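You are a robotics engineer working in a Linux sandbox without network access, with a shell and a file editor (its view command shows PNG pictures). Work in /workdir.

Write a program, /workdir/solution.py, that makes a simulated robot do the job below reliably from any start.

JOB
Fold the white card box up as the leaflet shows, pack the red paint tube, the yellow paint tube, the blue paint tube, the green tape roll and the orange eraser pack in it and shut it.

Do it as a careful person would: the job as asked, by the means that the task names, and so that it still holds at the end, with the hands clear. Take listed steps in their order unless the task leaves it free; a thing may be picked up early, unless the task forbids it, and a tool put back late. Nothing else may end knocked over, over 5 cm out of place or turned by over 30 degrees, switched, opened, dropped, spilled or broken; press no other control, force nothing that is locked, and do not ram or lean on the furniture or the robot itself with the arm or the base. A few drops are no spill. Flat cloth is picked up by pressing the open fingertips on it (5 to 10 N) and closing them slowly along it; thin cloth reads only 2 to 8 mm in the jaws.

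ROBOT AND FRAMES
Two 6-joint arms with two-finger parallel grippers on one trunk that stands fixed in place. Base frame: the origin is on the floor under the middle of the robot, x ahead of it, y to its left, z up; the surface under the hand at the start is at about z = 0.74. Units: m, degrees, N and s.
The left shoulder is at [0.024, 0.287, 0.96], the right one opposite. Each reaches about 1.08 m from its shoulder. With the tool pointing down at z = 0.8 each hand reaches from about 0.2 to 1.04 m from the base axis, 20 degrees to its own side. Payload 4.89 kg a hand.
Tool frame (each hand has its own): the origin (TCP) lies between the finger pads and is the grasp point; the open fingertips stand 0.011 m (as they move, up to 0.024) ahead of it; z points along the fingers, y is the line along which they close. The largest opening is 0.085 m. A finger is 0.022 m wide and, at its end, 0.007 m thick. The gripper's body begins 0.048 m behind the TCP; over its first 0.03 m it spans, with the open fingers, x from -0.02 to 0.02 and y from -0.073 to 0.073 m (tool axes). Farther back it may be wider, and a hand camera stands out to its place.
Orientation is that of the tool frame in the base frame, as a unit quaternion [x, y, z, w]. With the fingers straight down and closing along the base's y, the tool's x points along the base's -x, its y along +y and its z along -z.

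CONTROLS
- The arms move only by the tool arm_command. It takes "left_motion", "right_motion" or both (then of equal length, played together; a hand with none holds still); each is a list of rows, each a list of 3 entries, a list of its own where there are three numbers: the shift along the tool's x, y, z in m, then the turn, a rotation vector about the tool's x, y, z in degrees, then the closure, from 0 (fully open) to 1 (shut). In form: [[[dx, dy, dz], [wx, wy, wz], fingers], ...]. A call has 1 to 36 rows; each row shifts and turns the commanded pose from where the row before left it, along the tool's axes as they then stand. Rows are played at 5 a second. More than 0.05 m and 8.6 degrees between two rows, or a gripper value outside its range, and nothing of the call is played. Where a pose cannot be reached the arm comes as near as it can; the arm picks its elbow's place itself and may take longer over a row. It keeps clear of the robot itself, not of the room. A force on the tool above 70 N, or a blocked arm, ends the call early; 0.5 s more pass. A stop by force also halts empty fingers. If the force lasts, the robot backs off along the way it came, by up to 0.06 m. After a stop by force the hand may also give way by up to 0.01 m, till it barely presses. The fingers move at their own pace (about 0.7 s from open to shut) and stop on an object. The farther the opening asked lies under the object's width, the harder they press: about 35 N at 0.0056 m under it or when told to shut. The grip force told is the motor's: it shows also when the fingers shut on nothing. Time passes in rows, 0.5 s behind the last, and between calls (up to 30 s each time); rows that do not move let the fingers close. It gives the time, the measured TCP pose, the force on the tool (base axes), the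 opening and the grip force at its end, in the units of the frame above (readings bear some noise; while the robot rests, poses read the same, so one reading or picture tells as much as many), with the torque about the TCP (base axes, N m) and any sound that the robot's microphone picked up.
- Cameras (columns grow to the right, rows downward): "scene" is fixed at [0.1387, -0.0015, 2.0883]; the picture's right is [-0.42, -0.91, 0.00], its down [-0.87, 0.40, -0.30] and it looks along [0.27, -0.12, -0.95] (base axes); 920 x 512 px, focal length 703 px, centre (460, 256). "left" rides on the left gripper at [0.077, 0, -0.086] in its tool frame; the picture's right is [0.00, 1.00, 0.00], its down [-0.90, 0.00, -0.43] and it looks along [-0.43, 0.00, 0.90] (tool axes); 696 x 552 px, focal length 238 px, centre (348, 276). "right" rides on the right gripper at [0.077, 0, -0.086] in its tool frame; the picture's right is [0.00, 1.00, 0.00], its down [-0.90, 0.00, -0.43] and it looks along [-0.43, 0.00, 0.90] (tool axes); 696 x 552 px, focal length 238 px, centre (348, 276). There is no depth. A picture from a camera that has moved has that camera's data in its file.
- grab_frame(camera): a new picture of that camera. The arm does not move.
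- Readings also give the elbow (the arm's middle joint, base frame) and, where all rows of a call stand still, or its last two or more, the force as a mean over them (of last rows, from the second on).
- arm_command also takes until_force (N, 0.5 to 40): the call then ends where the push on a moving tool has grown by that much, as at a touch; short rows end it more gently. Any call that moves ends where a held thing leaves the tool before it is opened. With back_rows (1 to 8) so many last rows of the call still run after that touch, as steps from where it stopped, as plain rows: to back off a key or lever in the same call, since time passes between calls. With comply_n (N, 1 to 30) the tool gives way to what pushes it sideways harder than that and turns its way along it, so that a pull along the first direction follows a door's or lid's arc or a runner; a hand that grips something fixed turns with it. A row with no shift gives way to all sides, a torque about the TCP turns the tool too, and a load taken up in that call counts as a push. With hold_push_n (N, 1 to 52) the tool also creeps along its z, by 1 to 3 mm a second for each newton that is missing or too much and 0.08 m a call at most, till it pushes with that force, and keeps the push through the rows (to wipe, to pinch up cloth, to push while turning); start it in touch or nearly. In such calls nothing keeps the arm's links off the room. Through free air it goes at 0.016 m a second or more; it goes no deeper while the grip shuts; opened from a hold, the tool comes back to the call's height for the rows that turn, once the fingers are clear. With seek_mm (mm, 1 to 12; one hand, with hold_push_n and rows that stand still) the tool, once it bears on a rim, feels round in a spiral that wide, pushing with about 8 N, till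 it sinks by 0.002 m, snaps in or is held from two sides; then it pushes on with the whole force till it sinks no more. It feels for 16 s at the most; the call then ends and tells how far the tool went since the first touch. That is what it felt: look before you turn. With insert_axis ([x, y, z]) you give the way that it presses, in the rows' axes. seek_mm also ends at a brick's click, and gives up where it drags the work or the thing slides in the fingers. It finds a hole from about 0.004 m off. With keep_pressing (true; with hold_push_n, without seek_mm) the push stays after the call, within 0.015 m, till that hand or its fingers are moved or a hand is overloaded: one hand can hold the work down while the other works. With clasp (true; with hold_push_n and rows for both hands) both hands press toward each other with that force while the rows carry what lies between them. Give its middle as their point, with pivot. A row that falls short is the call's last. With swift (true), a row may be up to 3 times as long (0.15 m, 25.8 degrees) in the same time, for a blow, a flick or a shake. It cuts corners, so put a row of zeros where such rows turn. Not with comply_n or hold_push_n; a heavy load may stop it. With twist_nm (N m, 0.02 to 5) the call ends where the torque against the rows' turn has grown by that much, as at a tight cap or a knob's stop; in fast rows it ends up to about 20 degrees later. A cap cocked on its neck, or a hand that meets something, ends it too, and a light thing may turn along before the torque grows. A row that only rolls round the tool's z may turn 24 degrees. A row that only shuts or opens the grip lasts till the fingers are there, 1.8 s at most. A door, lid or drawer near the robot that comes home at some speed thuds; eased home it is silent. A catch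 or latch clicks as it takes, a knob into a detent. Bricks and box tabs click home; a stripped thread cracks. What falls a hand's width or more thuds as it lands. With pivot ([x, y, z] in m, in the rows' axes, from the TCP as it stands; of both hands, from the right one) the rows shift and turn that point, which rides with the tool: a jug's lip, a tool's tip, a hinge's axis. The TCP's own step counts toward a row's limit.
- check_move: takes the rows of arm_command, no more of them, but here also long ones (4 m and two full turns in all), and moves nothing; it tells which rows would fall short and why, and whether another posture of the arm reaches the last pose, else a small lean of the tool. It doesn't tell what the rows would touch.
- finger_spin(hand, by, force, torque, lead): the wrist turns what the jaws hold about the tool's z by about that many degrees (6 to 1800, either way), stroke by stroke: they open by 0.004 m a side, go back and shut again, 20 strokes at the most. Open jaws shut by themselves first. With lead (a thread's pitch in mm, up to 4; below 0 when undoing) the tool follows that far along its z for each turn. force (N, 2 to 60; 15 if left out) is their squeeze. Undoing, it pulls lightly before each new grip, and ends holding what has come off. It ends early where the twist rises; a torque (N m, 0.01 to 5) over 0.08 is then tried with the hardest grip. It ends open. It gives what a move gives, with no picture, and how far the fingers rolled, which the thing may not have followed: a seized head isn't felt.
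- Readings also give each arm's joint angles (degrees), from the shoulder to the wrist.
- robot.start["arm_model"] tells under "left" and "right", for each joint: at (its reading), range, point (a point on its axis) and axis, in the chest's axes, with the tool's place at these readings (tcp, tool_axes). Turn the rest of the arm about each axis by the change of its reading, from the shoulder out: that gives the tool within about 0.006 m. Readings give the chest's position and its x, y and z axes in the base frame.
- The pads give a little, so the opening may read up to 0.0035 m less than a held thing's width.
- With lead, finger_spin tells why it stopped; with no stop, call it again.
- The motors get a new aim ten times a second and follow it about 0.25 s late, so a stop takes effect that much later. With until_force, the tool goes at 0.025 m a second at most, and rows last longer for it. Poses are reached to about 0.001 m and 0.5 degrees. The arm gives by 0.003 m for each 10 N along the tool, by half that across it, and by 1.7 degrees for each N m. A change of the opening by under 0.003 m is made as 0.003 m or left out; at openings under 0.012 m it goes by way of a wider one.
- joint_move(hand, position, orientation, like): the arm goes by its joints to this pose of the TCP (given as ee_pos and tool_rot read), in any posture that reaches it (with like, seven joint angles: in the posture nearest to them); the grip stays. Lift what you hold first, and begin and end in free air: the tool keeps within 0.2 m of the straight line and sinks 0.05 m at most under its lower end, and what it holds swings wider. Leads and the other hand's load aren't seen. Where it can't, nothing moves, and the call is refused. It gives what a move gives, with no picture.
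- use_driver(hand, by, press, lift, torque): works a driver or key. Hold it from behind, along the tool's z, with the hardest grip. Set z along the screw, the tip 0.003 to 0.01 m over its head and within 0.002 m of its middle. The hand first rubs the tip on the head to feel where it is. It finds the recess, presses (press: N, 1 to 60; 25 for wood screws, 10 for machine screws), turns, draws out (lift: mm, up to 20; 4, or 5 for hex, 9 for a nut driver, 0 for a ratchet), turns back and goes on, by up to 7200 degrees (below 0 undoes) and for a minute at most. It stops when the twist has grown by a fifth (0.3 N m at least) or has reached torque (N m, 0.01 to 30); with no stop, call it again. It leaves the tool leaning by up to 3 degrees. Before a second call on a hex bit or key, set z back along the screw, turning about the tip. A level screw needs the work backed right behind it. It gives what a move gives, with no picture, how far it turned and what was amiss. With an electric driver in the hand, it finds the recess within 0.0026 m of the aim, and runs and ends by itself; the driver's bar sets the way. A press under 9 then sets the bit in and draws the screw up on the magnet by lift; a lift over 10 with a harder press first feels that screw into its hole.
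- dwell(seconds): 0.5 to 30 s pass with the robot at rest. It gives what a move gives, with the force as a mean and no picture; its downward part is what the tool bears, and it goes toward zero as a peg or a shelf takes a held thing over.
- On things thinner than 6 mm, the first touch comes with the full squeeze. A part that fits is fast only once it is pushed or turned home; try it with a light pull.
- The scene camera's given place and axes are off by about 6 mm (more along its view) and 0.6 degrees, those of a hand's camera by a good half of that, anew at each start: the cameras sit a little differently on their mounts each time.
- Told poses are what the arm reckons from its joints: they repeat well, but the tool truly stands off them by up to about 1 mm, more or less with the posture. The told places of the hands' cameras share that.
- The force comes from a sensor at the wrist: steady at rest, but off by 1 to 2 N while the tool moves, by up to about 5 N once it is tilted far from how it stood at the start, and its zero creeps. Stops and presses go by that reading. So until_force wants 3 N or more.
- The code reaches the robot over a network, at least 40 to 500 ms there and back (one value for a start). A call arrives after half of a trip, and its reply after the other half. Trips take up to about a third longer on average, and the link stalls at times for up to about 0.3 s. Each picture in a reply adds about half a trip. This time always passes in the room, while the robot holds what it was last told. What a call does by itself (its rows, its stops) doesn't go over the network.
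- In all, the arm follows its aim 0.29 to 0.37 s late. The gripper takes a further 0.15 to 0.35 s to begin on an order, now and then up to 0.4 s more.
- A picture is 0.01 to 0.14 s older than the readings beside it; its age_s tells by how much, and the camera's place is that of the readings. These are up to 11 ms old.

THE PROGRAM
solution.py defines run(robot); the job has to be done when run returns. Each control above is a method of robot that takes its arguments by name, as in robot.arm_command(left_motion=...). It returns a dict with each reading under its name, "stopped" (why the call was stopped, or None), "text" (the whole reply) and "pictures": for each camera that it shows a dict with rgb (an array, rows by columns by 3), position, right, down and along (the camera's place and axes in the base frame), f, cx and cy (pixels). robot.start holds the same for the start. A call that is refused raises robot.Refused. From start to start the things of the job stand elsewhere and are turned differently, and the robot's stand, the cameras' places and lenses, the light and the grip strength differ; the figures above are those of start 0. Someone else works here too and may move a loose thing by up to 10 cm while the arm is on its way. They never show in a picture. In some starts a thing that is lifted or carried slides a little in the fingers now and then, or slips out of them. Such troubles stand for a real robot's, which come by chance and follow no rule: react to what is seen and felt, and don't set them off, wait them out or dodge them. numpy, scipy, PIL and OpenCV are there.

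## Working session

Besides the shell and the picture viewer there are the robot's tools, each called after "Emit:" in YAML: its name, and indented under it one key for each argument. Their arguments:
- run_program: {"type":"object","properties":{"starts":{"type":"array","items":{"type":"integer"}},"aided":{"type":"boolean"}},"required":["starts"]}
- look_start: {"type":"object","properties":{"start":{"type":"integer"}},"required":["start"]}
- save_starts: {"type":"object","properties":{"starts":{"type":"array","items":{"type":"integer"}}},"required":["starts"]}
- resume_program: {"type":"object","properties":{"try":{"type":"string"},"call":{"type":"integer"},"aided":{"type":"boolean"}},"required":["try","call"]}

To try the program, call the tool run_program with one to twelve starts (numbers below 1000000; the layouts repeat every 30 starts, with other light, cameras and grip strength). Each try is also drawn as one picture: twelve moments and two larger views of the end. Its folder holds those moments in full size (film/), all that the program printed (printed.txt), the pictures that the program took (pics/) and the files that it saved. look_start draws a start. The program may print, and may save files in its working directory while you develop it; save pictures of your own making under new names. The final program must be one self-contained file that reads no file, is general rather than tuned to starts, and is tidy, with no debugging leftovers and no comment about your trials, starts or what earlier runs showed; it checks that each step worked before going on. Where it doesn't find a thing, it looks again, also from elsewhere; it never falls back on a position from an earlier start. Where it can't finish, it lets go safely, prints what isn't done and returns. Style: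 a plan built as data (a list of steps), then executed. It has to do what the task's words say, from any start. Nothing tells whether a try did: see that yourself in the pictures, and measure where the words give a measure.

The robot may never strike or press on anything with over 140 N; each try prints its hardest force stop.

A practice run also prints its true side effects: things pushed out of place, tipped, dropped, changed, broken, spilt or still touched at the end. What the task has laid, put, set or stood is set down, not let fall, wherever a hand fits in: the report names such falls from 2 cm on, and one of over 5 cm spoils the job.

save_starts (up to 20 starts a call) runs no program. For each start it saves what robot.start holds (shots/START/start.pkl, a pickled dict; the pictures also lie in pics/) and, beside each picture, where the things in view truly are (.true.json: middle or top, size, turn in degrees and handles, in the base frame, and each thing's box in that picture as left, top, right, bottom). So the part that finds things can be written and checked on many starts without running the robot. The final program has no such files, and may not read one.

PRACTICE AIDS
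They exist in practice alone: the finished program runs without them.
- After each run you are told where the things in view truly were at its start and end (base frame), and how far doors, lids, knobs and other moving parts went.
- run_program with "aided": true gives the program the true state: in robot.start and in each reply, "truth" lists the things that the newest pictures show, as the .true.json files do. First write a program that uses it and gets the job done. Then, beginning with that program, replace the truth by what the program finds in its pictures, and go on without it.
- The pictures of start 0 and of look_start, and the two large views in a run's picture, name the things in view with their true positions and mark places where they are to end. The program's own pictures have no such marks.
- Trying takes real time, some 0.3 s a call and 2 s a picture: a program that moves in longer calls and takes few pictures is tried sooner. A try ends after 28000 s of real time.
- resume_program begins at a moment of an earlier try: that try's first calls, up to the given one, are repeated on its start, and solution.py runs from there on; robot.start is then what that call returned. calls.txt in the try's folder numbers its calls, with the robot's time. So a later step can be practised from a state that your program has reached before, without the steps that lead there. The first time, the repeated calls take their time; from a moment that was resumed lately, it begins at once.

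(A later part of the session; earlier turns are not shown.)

View /workdir/pics/m.png

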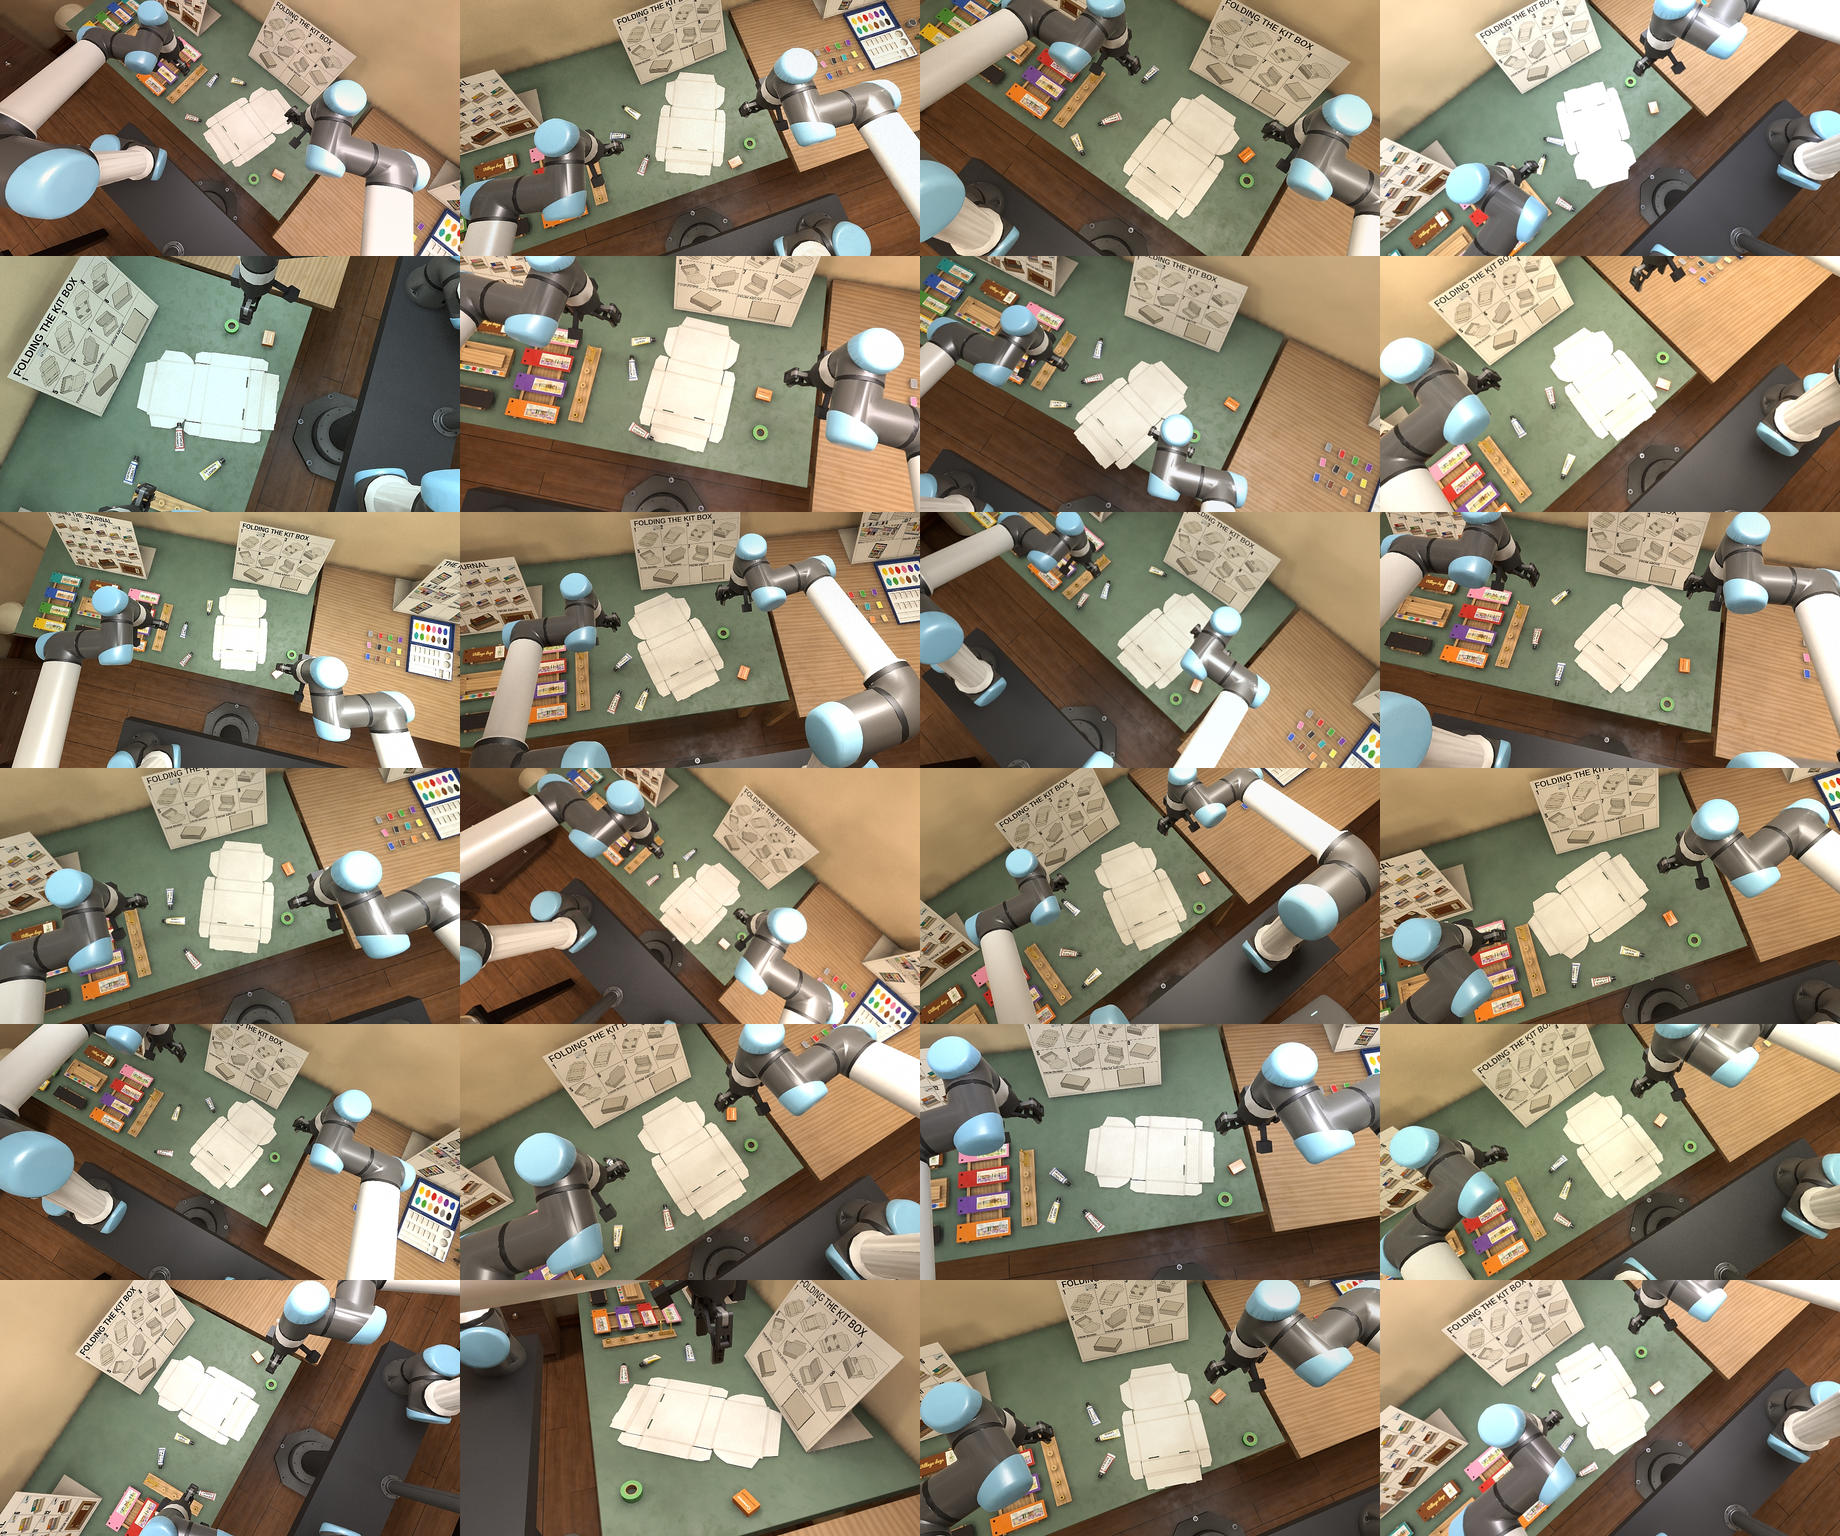

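```bash
mkdir -p /workdir/dev && cd /workdir/dev && cat > lib0.py <<'E'
import numpy as np, cv2, time
from scipy.spatial.transform import Rotation as Rot, Slerp
np.set_printoptions(precision=4, suppress=True, linewidth=160)
HANDS=('left','right')
def unit(v):
    v=np.asarray(v,float); return v/np.linalg.norm(v)
def Rz(d): return Rot.from_euler('z',d,degrees=True).as_matrix()
def Rax(ax,d): return Rot.from_rotvec(unit(ax)*np.radians(d)).as_matrix()
def frame(z,y=None,x=None):
    z=unit(z)
    if y is not None:
        y=unit(np.asarray(y,float)-z*np.dot(z,y)); x=np.cross(y,z)
    else:
        x=unit(np.asarray(x,float)-z*np.dot(z,x)); y=np.cross(z,x)
    return np.column_stack([x,y,z])
class Bot:
    def __init__(s,robot):
        s.r=robot; s.last=robot.start; s.truth={}; s.n=0
        s.cmd={h:s.pose(h) for h in HANDS}
        s.g={h:(0.0 if s.last[h+'_width']>0.08 else 1.0 if s.last[h+'_width']<0.004 else 1-s.last[h+'_width']/0.085) for h in HANDS}
        s.note(robot.start)
    def note(s,rep):
        if 'left_ee_pos' in rep: s.last=rep
        s.seen=[]
        for t in rep.get('truth',[]) or []:
            s.truth[t['name']]=t; s.seen.append(t['name'])
        return rep
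    def pose(s,h):
        return np.array(s.last[h+'_ee_pos']),Rot.from_quat(s.last[h+'_tool_rot']).as_matrix()
    def force(s,h): return np.array(s.last[h+'_contact_force'])
    def move(s,left=None,right=None,v=0.2,w=40,log=True,**kw):
        paths={h:p for h,p in (('left',left),('right',right)) if p}
        n=max(len(p) for p in paths.values())
        cur={h:s.cmd[h] for h in paths}; g=dict(s.g)
        seq={h:[] for h in paths}
        for i in range(n):
            tg={}
            k=1
            for h,p in paths.items():
                wp=p[min(i,len(p)-1)]
                tg[h]=(np.array(wp[0],float),wp[1] if wp[1] is not None else cur[h][1],wp[2] if len(wp)>2 else g[h])
                d=np.linalg.norm(tg[h][0]-cur[h][0]); a=np.degrees(Rot.from_matrix(cur[h][1].T@tg[h][1]).magnitude())
                k=max(k,int(np.ceil(d/min(v/5,0.048)-1e-6)),int(np.ceil(a/min(w/5,8.4)-1e-6)))
            for h in paths:
                rv=Rot.from_matrix(cur[h][1].T@tg[h][1]).as_rotvec()
                for j in range(1,k+1):
                    seq[h].append((cur[h][0]+(tg[h][0]-cur[h][0])*j/k,cur[h][1]@Rot.from_rotvec(rv*j/k).as_matrix(),g[h]+(tg[h][2]-g[h])*j/k))
                cur[h]=tg[h][:2]; g[h]=tg[h][2]
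        N=len(next(iter(seq.values())))
        for a in range(0,N,36):
            args={}
            for h in paths:
                p,R=s.cmd[h]; rows=[]
                for q,Q,gg in seq[h][a:a+36]:
                    rows.append([(R.T@(q-p)).tolist(),np.degrees(Rot.from_matrix(R.T@Q).as_rotvec()).tolist(),float(np.clip(gg,0,1))]); p,R=q,Q
                args[h+'_motion']=rows; s.cmd[h]=(p,R); s.g[h]=gg
            rep=s.note(s.r.arm_command(**args,**kw)); s.n+=1
            if log:
                print(f"[{s.n}] t={rep['time']:.1f}",' | '.join(f"{h} p={s.pose(h)[0]} err={(s.pose(h)[0]-s.cmd[h][0])*1000} ang={np.degrees(Rot.from_matrix(s.pose(h)[1].T@s.cmd[h][1]).magnitude()):.1f} F={s.force(h)} w={rep[h+'_width']}" for h in paths),rep['stopped'] or '')
            if rep['stopped'] or 'hold_push_n' in kw:
                for h in paths: s.cmd[h]=s.pose(h)
            if rep['stopped']: break
        return rep
    def grab(s,c):
        s.n+=1
        return s.note(s.r.grab_frame(camera=c))
E
cat > e1.py <<'E'
def run(robot):
    b=Bot(robot)
    print(robot.start.keys()); print(robot.start.get('truth'))
    t=b.truth['white card box']; c=np.array(t['centre']); B=Rz(t['yaw'])
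    D=frame([0,0,-1],y=[0,1,0])
    # camera straight down: tool tilted
    def campose(pos,along,down):
        C=frame(along,y=down)
        Ct=np.column_stack([[0,1,0],[-0.9033,0,-0.4291],[-0.4291,0,0.9033]])
        R=C@Ct.T
        return np.array(pos)-R@np.array([0.077,0,-0.086]),R
    r=b.move(right=[(*campose([0.5,-0.03,1.0],[0,0,-1],[1,0,0]),0)])
    print(r['text']); print(r.keys()); print(r['pictures'].keys())
    r=b.grab('right'); print(r['text']); print(r.keys())
    for x,y in ((0.42,-0.1),(0.42,0.04),(0.55,-0.1),(0.55,0.04),(0.7,-0.1),(0.7,0.04)):
        b.move(right=[(*campose([x,y,0.92],[0,0,-1],[1,0,0]),0)])
        b.grab('right')
    b.move(right=[(*campose([0.7,0.0,1.1],[0.7,0,-0.7],[0.7,0,0.7]),0)])
    b.grab('right');b.grab('scene')
E
cat lib0.py e1.py > ../solution.py
```

```text
(no output)
```

Emit:
run_program:
  starts: [2]
  aided: true

```text
start 2: the program ran to its end; ended at 16 s after 17 calls; force stops 0; side effects: none; picture: runs/003_start2/film.png
truly, at the start (base frame, m): white card box middle [0.464, -0.031, 0.741], turned -91.0 degrees; red paint tube middle [0.433, 0.267, 0.75], turned 66.0 degrees; white card box inside top [0.466, -0.031, 0.743], turned -91.0 degrees; yellow paint tube middle [0.529, 0.318, 0.75], turned 41.0 degrees; blue paint tube middle [0.577, 0.186, 0.75], turned -179.0 degrees; green tape roll middle [0.514, -0.241, 0.749], turned -71.0 degrees; orange eraser pack middle [0.422, -0.273, 0.749], turned 29.0 degrees; brass post bar middle [0.592, 0.412, 0.778], turned -90.0 degrees; leather washer middle [0.535, 0.412, 0.758], turned 90.0 degrees; leather washer middle [0.485, 0.412, 0.758], turned 90.0 degrees; pink journal section middle [0.637, 0.555, 0.756], turned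 -90.0 degrees; fittings board middle [0.495, 0.412, 0.749], turned -90.0 degrees; red journal section middle [0.549, 0.555, 0.756], turned -90.0 degrees; white card box right back ear middle [0.553, -0.152, 0.741], turned to 0.0 degrees (shut 90.0, open 0.0); brass thumb nut middle [0.435, 0.412, 0.754], turned 90.0 degrees; white card box right side middle [0.462, -0.15, 0.741], turned to 0.0 degrees (shut 90.0, open 0.0)
truly, at the end (base frame, m): white card box middle [0.464, -0.031, 0.741], turned -91.0 degrees; red paint tube middle [0.433, 0.267, 0.75], turned 66.0 degrees; white card box inside top [0.466, -0.031, 0.743], turned -91.0 degrees; yellow paint tube middle [0.529, 0.318, 0.75], turned 41.0 degrees; blue paint tube middle [0.577, 0.186, 0.75], turned -179.0 degrees; green tape roll middle [0.514, -0.241, 0.749], turned -71.0 degrees; orange eraser pack middle [0.422, -0.273, 0.749], turned 29.0 degrees; brass post bar middle [0.592, 0.412, 0.778], turned -90.0 degrees; leather washer middle [0.535, 0.412, 0.758], turned 90.0 degrees; leaflet middle [0.931, 0.121, 0.873], turned -93.0 degrees; leather washer middle [0.485, 0.412, 0.758], turned 90.0 degrees; pink journal section middle [0.637, 0.555, 0.756], turned -90.0 degrees; fittings board middle [0.495, 0.412, 0.749], turned -90.0 degrees; white card box lid flap middle [0.725, -0.037, 0.741], turned to 0.0 degrees (shut 90.0, open 0.0); red journal section middle [0.549, 0.555, 0.756], turned -90.0 degrees; brass thumb nut middle [0.435, 0.412, 0.754], turned 90.0 degrees
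truly, parts that move: white card box right back ear turns from 90 (shut) to 0 (open) degrees: 0 at the start, 0 to 0 on the way, 0 at the end; white card box right side turns from 90 (shut) to 0 (open) degrees: 0 at the start, 0 to 0 on the way, 0 at the end; white card box back wall turns from 90 (shut) to 0 (open) degrees: -0 at the start, -0 to -0 on the way, -0 at the end; white card box lid turns from 90 (shut) to 0 (open) degrees: -0 at the start, -0 to -0 on the way, -0 at the end; white card box left back ear turns from 90 (shut) to 0 (open) degrees: 0 at the start, 0 to 0 on the way, 0 at the end; white card box left side turns from 90 (shut) to 0 (open) degrees: 0 at the start, 0 to 0 on the way, 0 at the end; white card box left lid wing turns from 90 (shut) to 0 (open) degrees: 0 at the start, 0 to 0 on the way, 0 at the end; white card box right lid wing turns from 90 (shut) to 0 (open) degrees: 0 at the start, 0 to 0 on the way, 0 at the end
e': 'brass thumb nut', 'centre': [0.435, 0.412, 0.754], 'size': [0.016, 0.015, 0.013], 'yaw': 90.0, 'tilt': 0, 'foot_top_z': [0.748, 0.761]}, {'name': 'white card box right side', 'centre': [0.462, -0.15, 0.741], 'moves': 'turns', 'axis': [-1.0, 0.02, 0.0], 'pivot': [0.462, -0.128, 0.741], 'now': 0.0, 'shut_open': [90.0, 0.0]}]
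[1] t=2.3 right p=[ 0.5323 -0.03    0.8894] err=[-0.3515  0.      0.1245] ang=0.3 F=[-1.7  0.2 -0.3] w=0.0853 
time: 2.3
left_ee_pos: [0.6786, 0.3551, 0.9805]
left_tool_rot: [-0.001, 1.0, 0.0, 0.0]
left_contact_force: [0.1, -0.4, -0.4]
left_torque: [0.07, 0.0, 0.0]
left_width: 0.0853
left_finger_force: 0.0
left_joint angles: [-6.4, 19.3, 0.0, 91.3, 110.6, 90.0, -6.4]
left_elbow: [0.2012, 0.4292, 1.3609]
right_ee_pos: [0.5323, -0.03, 0.8894]
right_tool_rot: [-0.002, 0.976, -0.001, -0.218]
right_contact_force: [-1.7, 0.2, -0.3]
right_torque: [-0.03, -0.22, 0.02]
right_width: 0.0853
right_finger_force: 0.1
right_joint angles: [23.1, 33.7, 0.0, 81.3, 91.5, 80.6, 20.9]
right_elbow: [0.2741, -0.3209, 1.3141]
right joints allow a turn about the tool's z of: [150.0, -190.0]
chest position: [-0.0, -0.0, 0.9601]
chest axes: [[1.0, 0.0001, 0.0], [-0.0001, 1.0, 0.0001], [0.0, -0.0001, 1.0]]
dict_keys(['stopped', 'text', 'time', 'left_ee_pos', 'left_tool_rot', 'left_contact_force', 'left_torque', 'left_width', 'left_finger_force', 'left_joint angles', 'left_elbow', 'right_ee_pos', 'right_tool_rot', 'right_contact_force', 'right_torque', 'right_width', 'right_finger_force', 'right_joint angles', 'right_elbow', "right joints allow a turn about the tool's z of", 'chest position', 'chest axes', 'truth', 'pictures'])
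dict_keys([])
taken
dict_keys(['stopped', 'text', 'taken', 'truth', 'pictures'])
[3] t=4.1 right p=[ 0.4527 -0.1003  0.8101] err=[ 0.0485 -0.3     0.8245] ang=0.3 F=[-1.2  0.6  0. ] w=0.0853 
[5] t=5.9 right p=[0.4524 0.0403 0.8094] err=[-0.2515  0.3     0.1245] ang=0.3 F=[-1.3 -0.1 -0.5] w=0.0853 
[7] t=7.9 right p=[ 0.583  -0.1005  0.8097] err=[ 0.3485 -0.5     0.4245] ang=0.2 F=[-1.6  0.3 -0.5] w=0.0853 
[9] t=9.7 right p=[0.583  0.0408 0.8095] err=[0.3485 0.8    0.2245] ang=0.3 F=[-2.   0.2 -0.5] w=0.0853 
[11] t=11.8 right p=[ 0.733  -0.0997  0.8097] err=[0.3485 0.3    0.4245] ang=0.2 F=[-1.7  0.7 -0.2] w=0.0853 
[13] t=13.6 right p=[0.7326 0.0408 0.81  ] err=[-0.0515  0.8     0.7245] ang=0.3 F=[-1.8  0.2  0.3] w=0.0853 
[15] t=16.0 right p=[ 0.8013 -0.0002  1.0459] err=[-0.0821 -0.2     1.1059] ang=0.3 F=[ 0.8 -0.1  0.2] w=0.0853
```

```bash
cd /workdir; ls -R runs/003_start2 | head -60; cat runs/003_start2/calls.txt | cut -c1-200 | head -5
```

```text
runs/003_start2:
calls.txt
film
film.png
pics
printed.txt
solution.py

runs/003_start2/film:
00_0s.png
01_0s.png
02_6s.png
03_6s.png
04_6s.png
05_12s.png
06_12s.png
07_16s.png
08_16s.png
09_16s.png
10_16s.png
11_16s.png

runs/003_start2/pics:
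000_left.json
000_left.png
000_right.json
000_right.png
000_scene.json
000_scene.png
002_right.json
002_right.png
004_right.json
004_right.png
007_right.json
007_right.png
009_right.json
009_right.png
011_right.json
011_right.png
014_right.json
014_right.png
016_right.json
016_right.png
018_right.json
018_right.png
019_scene.json
019_scene.png
1 2.3 s arm_command
2 2.4 s grab_frame
3 4.1 s arm_command
4 4.2 s grab_frame
5 5.9 s arm_command
```

View /workdir/runs/003_start2/pics/002_right.png

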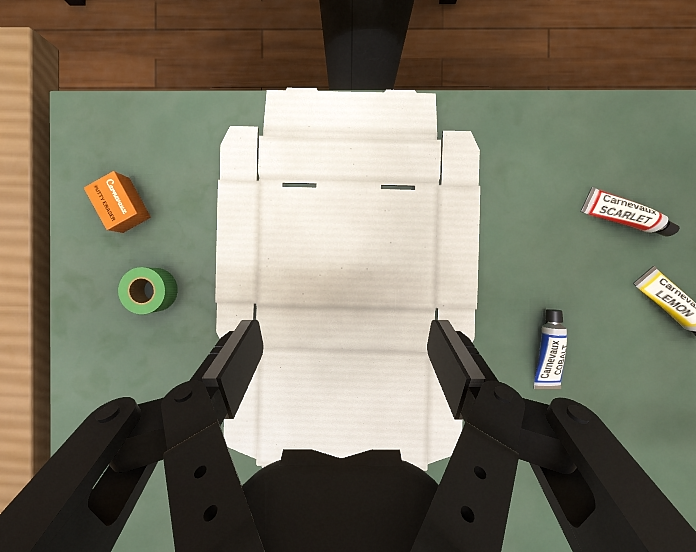

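```bash
cd /workdir; python3 -c "
from PIL import Image
im=Image.open('runs/003_start2/pics/018_right.png').rotate(180)
im.crop((100,150,500,450)).resize((1600,1200),Image.LANCZOS).save('pics/leaf.png')
"
```

```text
(no output)
```

View /workdir/pics/leaf.png

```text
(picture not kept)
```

```bash
cd /workdir/dev; cat > vis.py <<'E'
import numpy as np, cv2, json
from PIL import Image
def load(path):
    c=json.load(open(path+'.json')); c={k:(np.array(v) if isinstance(v,list) else v) for k,v in c.items()}
    c['rgb']=np.array(Image.open(path+'.png').convert('RGB')); return c
def proj(c,P):
    d=np.asarray(P)-c['position']; z=d@c['along']
    return np.stack([c['cx']+c['f']*(d@c['right'])/z,c['cy']+c['f']*(d@c['down'])/z],-1)
def ortho(c,o,yaw,xr,yr,res,z):
    xs=np.arange(xr[0],xr[1],res); ys=np.arange(yr[1],yr[0],-res)
    X,Y=np.meshgrid(xs,ys); a=np.radians(yaw)
    P=np.stack([o[0]+np.cos(a)*X-np.sin(a)*Y,o[1]+np.sin(a)*X+np.cos(a)*Y,np.full_like(X,z)],-1)
    uv=proj(c,P).astype(np.float32)-0.5
    return cv2.remap(c['rgb'],uv[...,0],uv[...,1],cv2.INTER_CUBIC)
E
python3 - <<'E'
from vis import *
R='/workdir/runs/003_start2/pics/'
def tile(n,xr,yr):
    c=load(R+n+'_right'); res=0.00025
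    im=ortho(c,[0.464,-0.031],-91.2,xr,yr,res,0.743).copy()
    for x in np.arange(np.ceil(xr[0]*100)/100,xr[1],0.01):
        u=int(round((x-xr[0])/res)); im[::4,min(u,im.shape[1]-1)]=(255,0,0)
        if round(x*100)%2==0: cv2.putText(im,f'{x*1000:.0f}',(u+2,12),0,0.45,(255,255,0),1)
    for y in np.arange(np.ceil(yr[0]*100)/100,yr[1],0.01):
        v=int(round((yr[1]-y)/res)); im[min(v,im.shape[0]-1),::4]=(255,0,0)
        if round(y*100)%2==0: cv2.putText(im,f'{y*1000:.0f}',(2,v-2),0,0.45,(0,0,255),1)
    return im
a=tile('004',(0.0,0.16),(-0.18,0.0))
b=tile('009',(0.0,0.16),(-0.04,0.14))
c=tile('014',(0.0,0.16),(0.11,0.29))
h=min(a.shape[0],b.shape[0],c.shape[0])
Image.fromarray(np.hstack([a[:h],b[:h],c[:h]])).save('/workdir/pics/o.png')
E
```

```text
(no output)
```

View /workdir/pics/o.png

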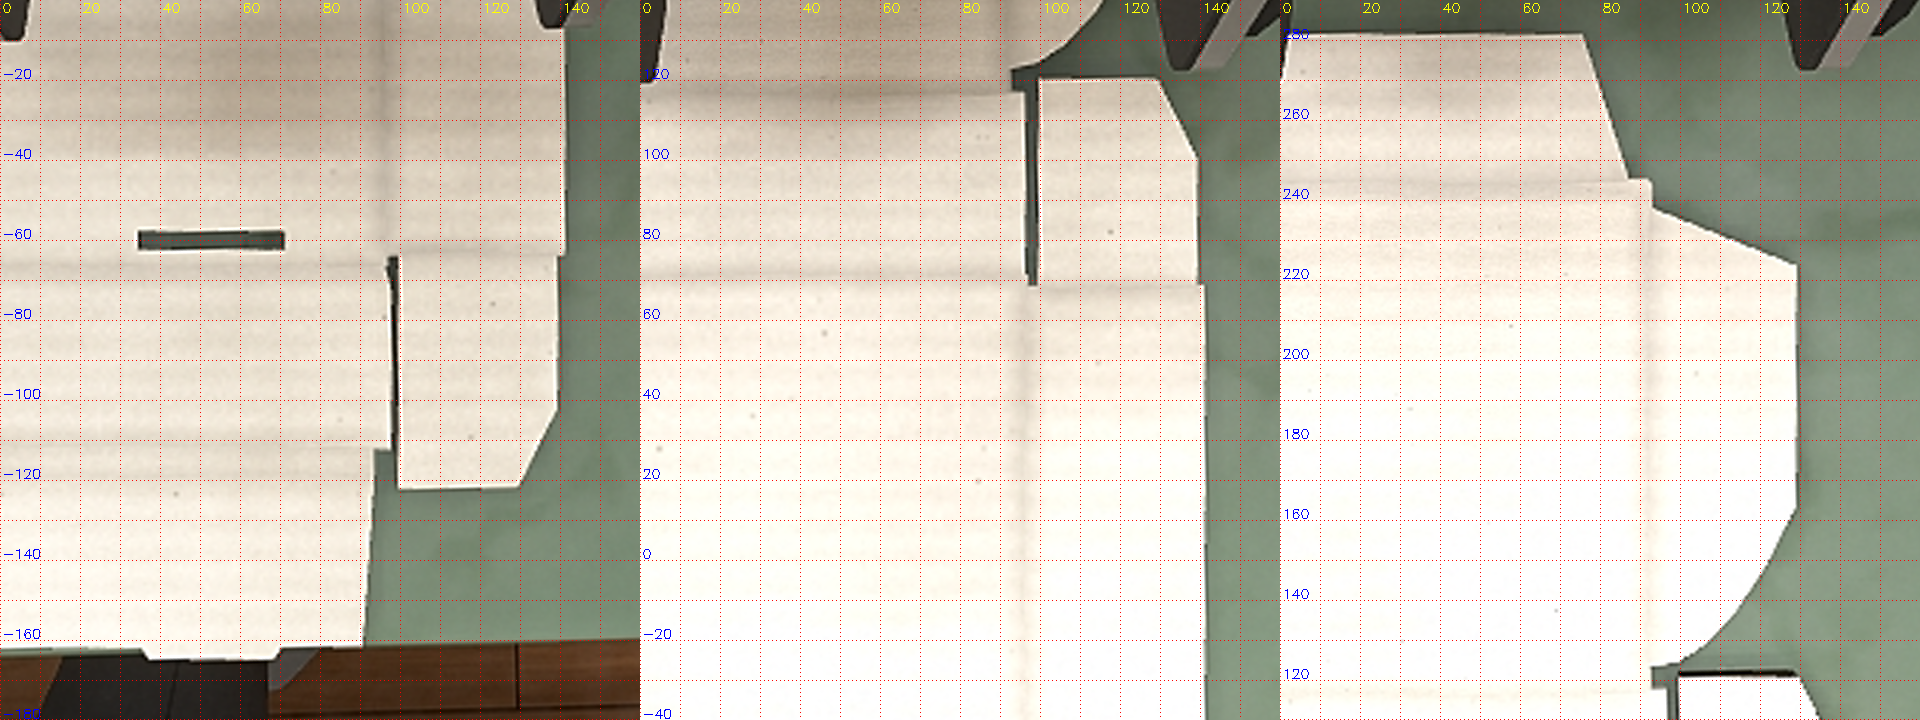

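```bash
cd /workdir/dev
cat >> lib0.py <<'E'
TIP=0.024
class Box:
    def __init__(s,b): s.b=b; s.upd()
    def upd(s):
        t=s.b.truth['white card box']; s.o=np.array([t['centre'][0],t['centre'][1],0.74]); s.R=Rz(t['yaw'])
    def P(s,x,y,z): return s.o+s.R@np.array([x,y,z])/1000
    def loc(s,p): return s.R.T@(np.asarray(p)-s.o)*1000
    def ori(s,z,y=None,x=None): return s.R@frame(z,y=y,x=x)
    def tip(s,xyz,R,g=1.0,L=TIP): return (s.P(*xyz)-R[:,2]*L,R,g)
def show(b,tag=''):
    t=b.truth['white card box']
    print('   ',tag,'box',t['centre'],t['yaw'],t.get('tilt'),{n[15:]:round(b.truth[n]['now']) for n in b.seen if 'now' in b.truth[n] and n.startswith('white')})
E
cat > e2.py <<'E'
def run(robot):
    b=Bot(robot); X=Box(b)
    RL=X.ori([0.4,0,-1],y=[-1,0,0]); RR=X.ori([0,0,-1],x=[1,0,0])
    b.move(left=[X.tip((-40,0,80),RL)],right=[X.tip((150,0,60),RR)])
    b.move(left=[X.tip((-40,0,15),RL)],right=[X.tip((150,0,12),RR)])
    b.move(left=[X.tip((-40,0,-5),RL)],until_force=5,v=0.01)
    print('left tip',X.loc(b.pose('left')[0]+RL[:,2]*TIP))
    b.move(left=[(b.pose('left')[0]-[0,0,0.001],RL,1)])
    RR=X.ori([0,0,-1],x=[1,0,0])
    b.move(right=[X.tip((165,0,12),RR)])
    b.move(right=[X.tip((165,0,-8),RR)],until_force=4,v=0.01)
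    r=robot.dwell(seconds=0.5); b.note(r); print(b.force('right'))
    z0=X.loc(b.pose('right')[0]+RR[:,2]*TIP); print('right tip',z0)
    z=z0[2]+abs(b.force('right')[2])*0.3+0.6
    b.move(right=[X.tip((165,0,z),RR)])
    b.move(right=[X.tip((150,0,z),RR)],until_force=3,v=0.005)
    r=robot.dwell(seconds=0.5); b.note(r); print(b.force('right'))
    p=X.loc(b.pose('right')[0]+RR[:,2]*TIP); print('right tip',p)
    b.grab('right'); b.grab('left');b.grab('scene'); show(b)
    for a in (3,6,10,15,20,25,30):
        b.move(right=[X.tip((p[0]-45*(1-np.cos(np.radians(a))),0,z+45*np.sin(np.radians(a))),RR)],v=0.02)
        show(b,a)
    b.grab('right'); b.grab('left');b.grab('scene'); show(b)
E
cat lib0.py e2.py > ../solution.py
```

```text
(no output)
```

Emit:
run_program:
  starts: [8]
  aided: true

```text
start 8: the program ran to its end; ended at 24 s after 23 calls; force stops 0; side effects: kit box is still touched; picture: runs/004_start8/film.png
truly, at the start (base frame, m): white card box middle [0.532, -0.016, 0.741], turned -93.0 degrees; red paint tube middle [0.536, 0.268, 0.75], turned 150.0 degrees; white card box inside top [0.533, -0.016, 0.743], turned -93.0 degrees; yellow paint tube middle [0.399, 0.303, 0.75], turned -117.0 degrees; blue paint tube middle [0.766, 0.25, 0.75], turned 175.0 degrees; green tape roll middle [0.626, -0.249, 0.749], turned -163.0 degrees; orange eraser pack middle [0.704, -0.205, 0.749], turned 163.0 degrees; brass post bar middle [0.642, 0.412, 0.778], turned -90.0 degrees; leather washer middle [0.585, 0.412, 0.758], turned 90.0 degrees; white card box right lid wing middle [0.707, -0.134, 0.741], turned to 0.0 degrees (shut 90.0, open 0.0); white card box right back ear middle [0.617, -0.14, 0.741], turned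 to 0.0 degrees (shut 90.0, open 0.0); leather washer middle [0.535, 0.412, 0.758], turned 90.0 degrees; fittings board middle [0.545, 0.412, 0.749], turned -90.0 degrees; white card box left back ear middle [0.629, 0.098, 0.741], turned to 0.0 degrees (shut 90.0, open 0.0); brass thumb nut middle [0.485, 0.412, 0.754], turned 90.0 degrees; white card box left side middle [0.538, 0.103, 0.741], turned to 0.0 degrees (shut 90.0, open 0.0)
truly, at the end (base frame, m): white card box middle [0.532, -0.014, 0.741], turned -93.0 degrees; red paint tube middle [0.536, 0.268, 0.75], turned 150.0 degrees; white card box inside top [0.534, -0.014, 0.743], turned -93.0 degrees; yellow paint tube middle [0.399, 0.303, 0.75], turned -117.0 degrees; blue paint tube middle [0.766, 0.25, 0.75], turned 175.0 degrees; green tape roll middle [0.626, -0.249, 0.749], turned -163.0 degrees; orange eraser pack middle [0.704, -0.205, 0.749], turned 163.0 degrees; white card box right side middle [0.526, -0.133, 0.742], turned to 0.1 degrees (shut 90.0, open 0.0); white card box left side middle [0.538, 0.105, 0.742], turned to 0.0 degrees (shut 90.0, open 0.0); white card box right back ear middle [0.617, -0.137, 0.742], turned to 0.0 degrees (shut 90.0, open 0.0); white card box front wall middle [0.44, -0.009, 0.742], turned to 0.0 degrees (shut 90.0, open 0.0); white card box back wall middle [0.624, -0.019, 0.741], turned to -0.0 degrees (shut 90.0, open 0.0); white card box right front ear middle [0.432, -0.128, 0.742], turned to 0.0 degrees (shut 90.0, open 0.0); white card box left back ear middle [0.629, 0.1, 0.742], turned to 0.0 degrees (shut 90.0, open 0.0); white card box left front ear middle [0.444, 0.11, 0.742], turned to 0.0 degrees (shut 90.0, open 0.0); white card box wall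 top middle [0.415, -0.008, 0.742], turned to -0.0 degrees (shut 90.0, open 0.0)
truly, parts that move: white card box right lid wing turns from 90 (shut) to 0 (open) degrees: 0 at the start, 0 to 0 on the way, 0 at the end; white card box right back ear turns from 90 (shut) to 0 (open) degrees: 0 at the start, 0 to 0 on the way, 0 at the end; white card box left back ear turns from 90 (shut) to 0 (open) degrees: 0 at the start, 0 to 0 on the way, 0 at the end; white card box left side turns from 90 (shut) to 0 (open) degrees: 0 at the start, 0 to 0 on the way, 0 at the end; white card box right side turns from 90 (shut) to 0 (open) degrees: 0 at the start, 0 to 0.1 on the way, 0.1 at the end; white card box right front ear turns from 90 (shut) to 0 (open) degrees: -0 at the start, -0 to -0 on the way, 0 at the end; white card box front wall turns from 90 (shut) to 0 (open) degrees: -0 at the start, -0 to -0 on the way, 0 at the end; white card box back wall turns from 90 (shut) to 0 (open) degrees: -0 at the start, -0 to -0 on the way, -0 at the end
ack wall': 0, 'left back ear': 0, 'left front ear': 0, 'wall top': 0}
[12] t=18.5 right p=[ 0.5244 -0.1659  0.7664] err=[ 0.2525 -0.0645 -0.5751] ang=0.3 F=[ 0.1 -0.1 -0.6] w=0.0 
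    3 box [0.532, -0.014, 0.741] -93.0 0 {'right side': 0, 'left side': 0, 'right back ear': 0, 'right front ear': 0, 'front wall': 0, 'back wall': 0, 'left back ear': 0, 'left front ear': 0, 'wall top': 0}
[13] t=19.4 right p=[ 0.524  -0.1659  0.7693] err=[-0.1571 -0.2491 -0.0238] ang=0.3 F=[ 0.5 -0.1 -0.1] w=0.0 
    6 box [0.532, -0.014, 0.742] -93.0 0 {'right side': 0, 'left side': 0, 'right back ear': 0, 'right front ear': 0, 'front wall': 0, 'back wall': 0, 'left back ear': 0, 'left front ear': 0, 'wall top': 0}
[14] t=20.3 right p=[ 0.5238 -0.165   0.7725] err=[-0.38    0.2144  0.0658] ang=0.3 F=[ 0.2 -0.4 -0.5] w=0.0 
    10 box [0.532, -0.014, 0.742] -93.0 0 {'right side': 0, 'left side': 0, 'right back ear': 0, 'right front ear': 0, 'front wall': 0, 'back wall': 0, 'left back ear': 0, 'left front ear': 0, 'wall top': 0}
[15] t=21.3 right p=[ 0.5244 -0.1646  0.7763] err=[ 0.1755 -0.2342  0.0331] ang=0.3 F=[ 0.2  0.2 -0.7] w=0.0 
    15 box [0.532, -0.014, 0.742] -93.0 0 {'right side': 0, 'left side': 0, 'right back ear': 0, 'front wall': 0, 'right front ear': 0, 'back wall': 0, 'left back ear': 0, 'left front ear': 0, 'wall top': 0}
[16] t=22.2 right p=[ 0.5242 -0.1634  0.7794] err=[-0.0863 -0.213  -0.6109] ang=0.3 F=[ 0.  -0.1 -0.4] w=0.0 
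    20 box [0.532, -0.014, 0.741] -93.0 0 {'right side': 0, 'left side': 0, 'right back ear': 0, 'front wall': 0, 'right front ear': 0, 'back wall': 0, 'left back ear': 0, 'left front ear': 0, 'wall top': 0}
[17] t=23.1 right p=[ 0.5245 -0.162   0.7838] err=[ 0.1351 -0.3133  0.1622] ang=0.3 F=[ 0.1 -0.5 -0.5] w=0.0 
    25 box [0.532, -0.014, 0.741] -93.0 0 {'right side': 0, 'left side': 0, 'right back ear': 0, 'front wall': 0, 'back wall': 0, 'right front ear': 0, 'left back ear': 0, 'left front ear': 0, 'wall top': 0}
[18] t=24.0 right p=[ 0.5244 -0.1596  0.7862] err=[-0.0598  0.2765 -0.92  ] ang=0.3 F=[-0.1 -0.7 -0.7] w=0.0 
    30 box [0.532, -0.014, 0.741] -93.0 0 {'right side': 0, 'left side': 0, 'right back ear': 0, 'front wall': 0, 'back wall': 0, 'right front ear': 0, 'left back ear': 0, 'left front ear': 0, 'wall top': 0}
     box [0.532, -0.014, 0.741] -93.0 0 {'right side': 0, 'left side': 0, 'right back ear': 0, 'front wall': 0, 'back wall': 0, 'right front ear': 0, 'left back ear': 0, 'left front ear': 0, 'wall top': 0}
```

```bash
cd /workdir; head -18 runs/004_start8/printed.txt | cut -c1-260; python3 -c "
from PIL import Image
import glob
fs=sorted(glob.glob('runs/004_start8/pics/*.png'))[3:6]
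print(fs)
W=Image.new('RGB',(696*2,552))
for i,f in enumerate(fs[:2]): W.paste(Image.open(f),(696*i,0))
W.save('pics/m.png')"
```

```text
[1] t=2.9 left p=[0.5342 0.0328 0.8422] err=[-0.3599 -0.0463 -0.0834] ang=0.3 F=[0.7 0.6 1. ] w=0.0 | right p=[ 0.5245 -0.1655  0.824 ] err=[ 0.3504  0.2944 -0.    ] ang=0.1 F=[ 0.3 -0.4 -0.1] w=0.0 
[2] t=4.1 left p=[0.5345 0.0331 0.7772] err=[-0.0599  0.2537 -0.0834] ang=0.2 F=[0.1 0.5 0.7] w=0.0 | right p=[ 0.5246 -0.1655  0.7755] err=[ 0.4504  0.2944 -0.5   ] ang=0.3 F=[ 0.3 -0.6  0.3] w=0.0 
[3] t=6.3 left p=[0.5344 0.0332 0.7668] err=[-0.1599  0.3537  9.5166] ang=0.2 F=[0.1 0.1 2.3] w=0.0 stopped in row 8 (left hand): the force on the tool changed by as much as was asked; the commanded pose now lies on the row's line, as far along as the tool got
left tip [-40.3448  -0.1782   4.5166]
[4] t=7.2 left p=[0.5343 0.0333 0.7667] err=[-0.1  0.1  0.9] ang=0.4 F=[-0.3  0.9  2.9] w=0.0 
[5] t=8.1 right p=[ 0.523  -0.1806  0.7758] err=[-0.3646  0.1739 -0.2   ] ang=0.3 F=[ 0.1  0.  -0.1] w=0.0 
[6] t=10.4 right p=[ 0.5237 -0.1803  0.7639] err=[0.3354 0.4739 7.9   ] ang=0.3 F=[0.4 0.1 0.7] w=0.0 stopped in row 8 (right hand): the force on the tool changed by as much as was asked; the commanded pose now lies on the row's line, as far along as the tool 
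[ 0.3 -0.1  0.4]
right tip [164.5092   0.3102  -0.1   ]
[7] t=12.4 right p=[ 0.5227 -0.1809  0.7648] err=[-0.6646 -0.1261  0.18  ] ang=0.3 F=[-0.3  0.  -0.2] w=0.0 
[8] t=16.1 right p=[ 0.5242 -0.1659  0.7647] err=[ 0.0504 -0.1056  0.08  ] ang=0.3 F=[-0.2 -1.7  0.2] w=0.0 
[-0.2 -1.1 -0.4]
right tip [150.1028   0.0558   0.7   ]
     box [0.532, -0.014, 0.742] -93.0 0 {'right side': 0, 'left side': 0, 'right back ear': 0, 'right front ear': 0, 'front wall': 0, 'back wall': 0, 'left back ear': 0, 'left front ear': 0, 'wall top': 0}
[12] t=18.5 right p=[ 0.5244 -0.1659  0.7664] err=[ 0.2525 -0.0645 -0.5751] ang=0.3 F=[ 0.1 -0.1 -0.6] w=0.0 
    3 box [0.532, -0.014, 0.741] -93.0 0 {'right side': 0, 'left side': 0, 'right back ear': 0, 'right front ear': 0, 'front wall': 0, 'back wall': 0, 'left back ear': 0, 'left front ear': 0, 'wall top': 0}
[13] t=19.4 right p=[ 0.524  -0.1659  0.7693] err=[-0.1571 -0.2491 -0.0238] ang=0.3 F=[ 0.5 -0.1 -0.1] w=0.0 
    6 box [0.532, -0.014, 0.742] -93.0 0 {'right side': 0, 'left side': 0, 'right back ear': 0, 'right front ear': 0, 'front wall': 0, 'back wall': 0, 'left back ear': 0, 'left front ear': 0, 'wall top': 0}
['runs/004_start8/pics/014_right.png', 'runs/004_start8/pics/015_left.png', 'runs/004_start8/pics/016_scene.png']
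```

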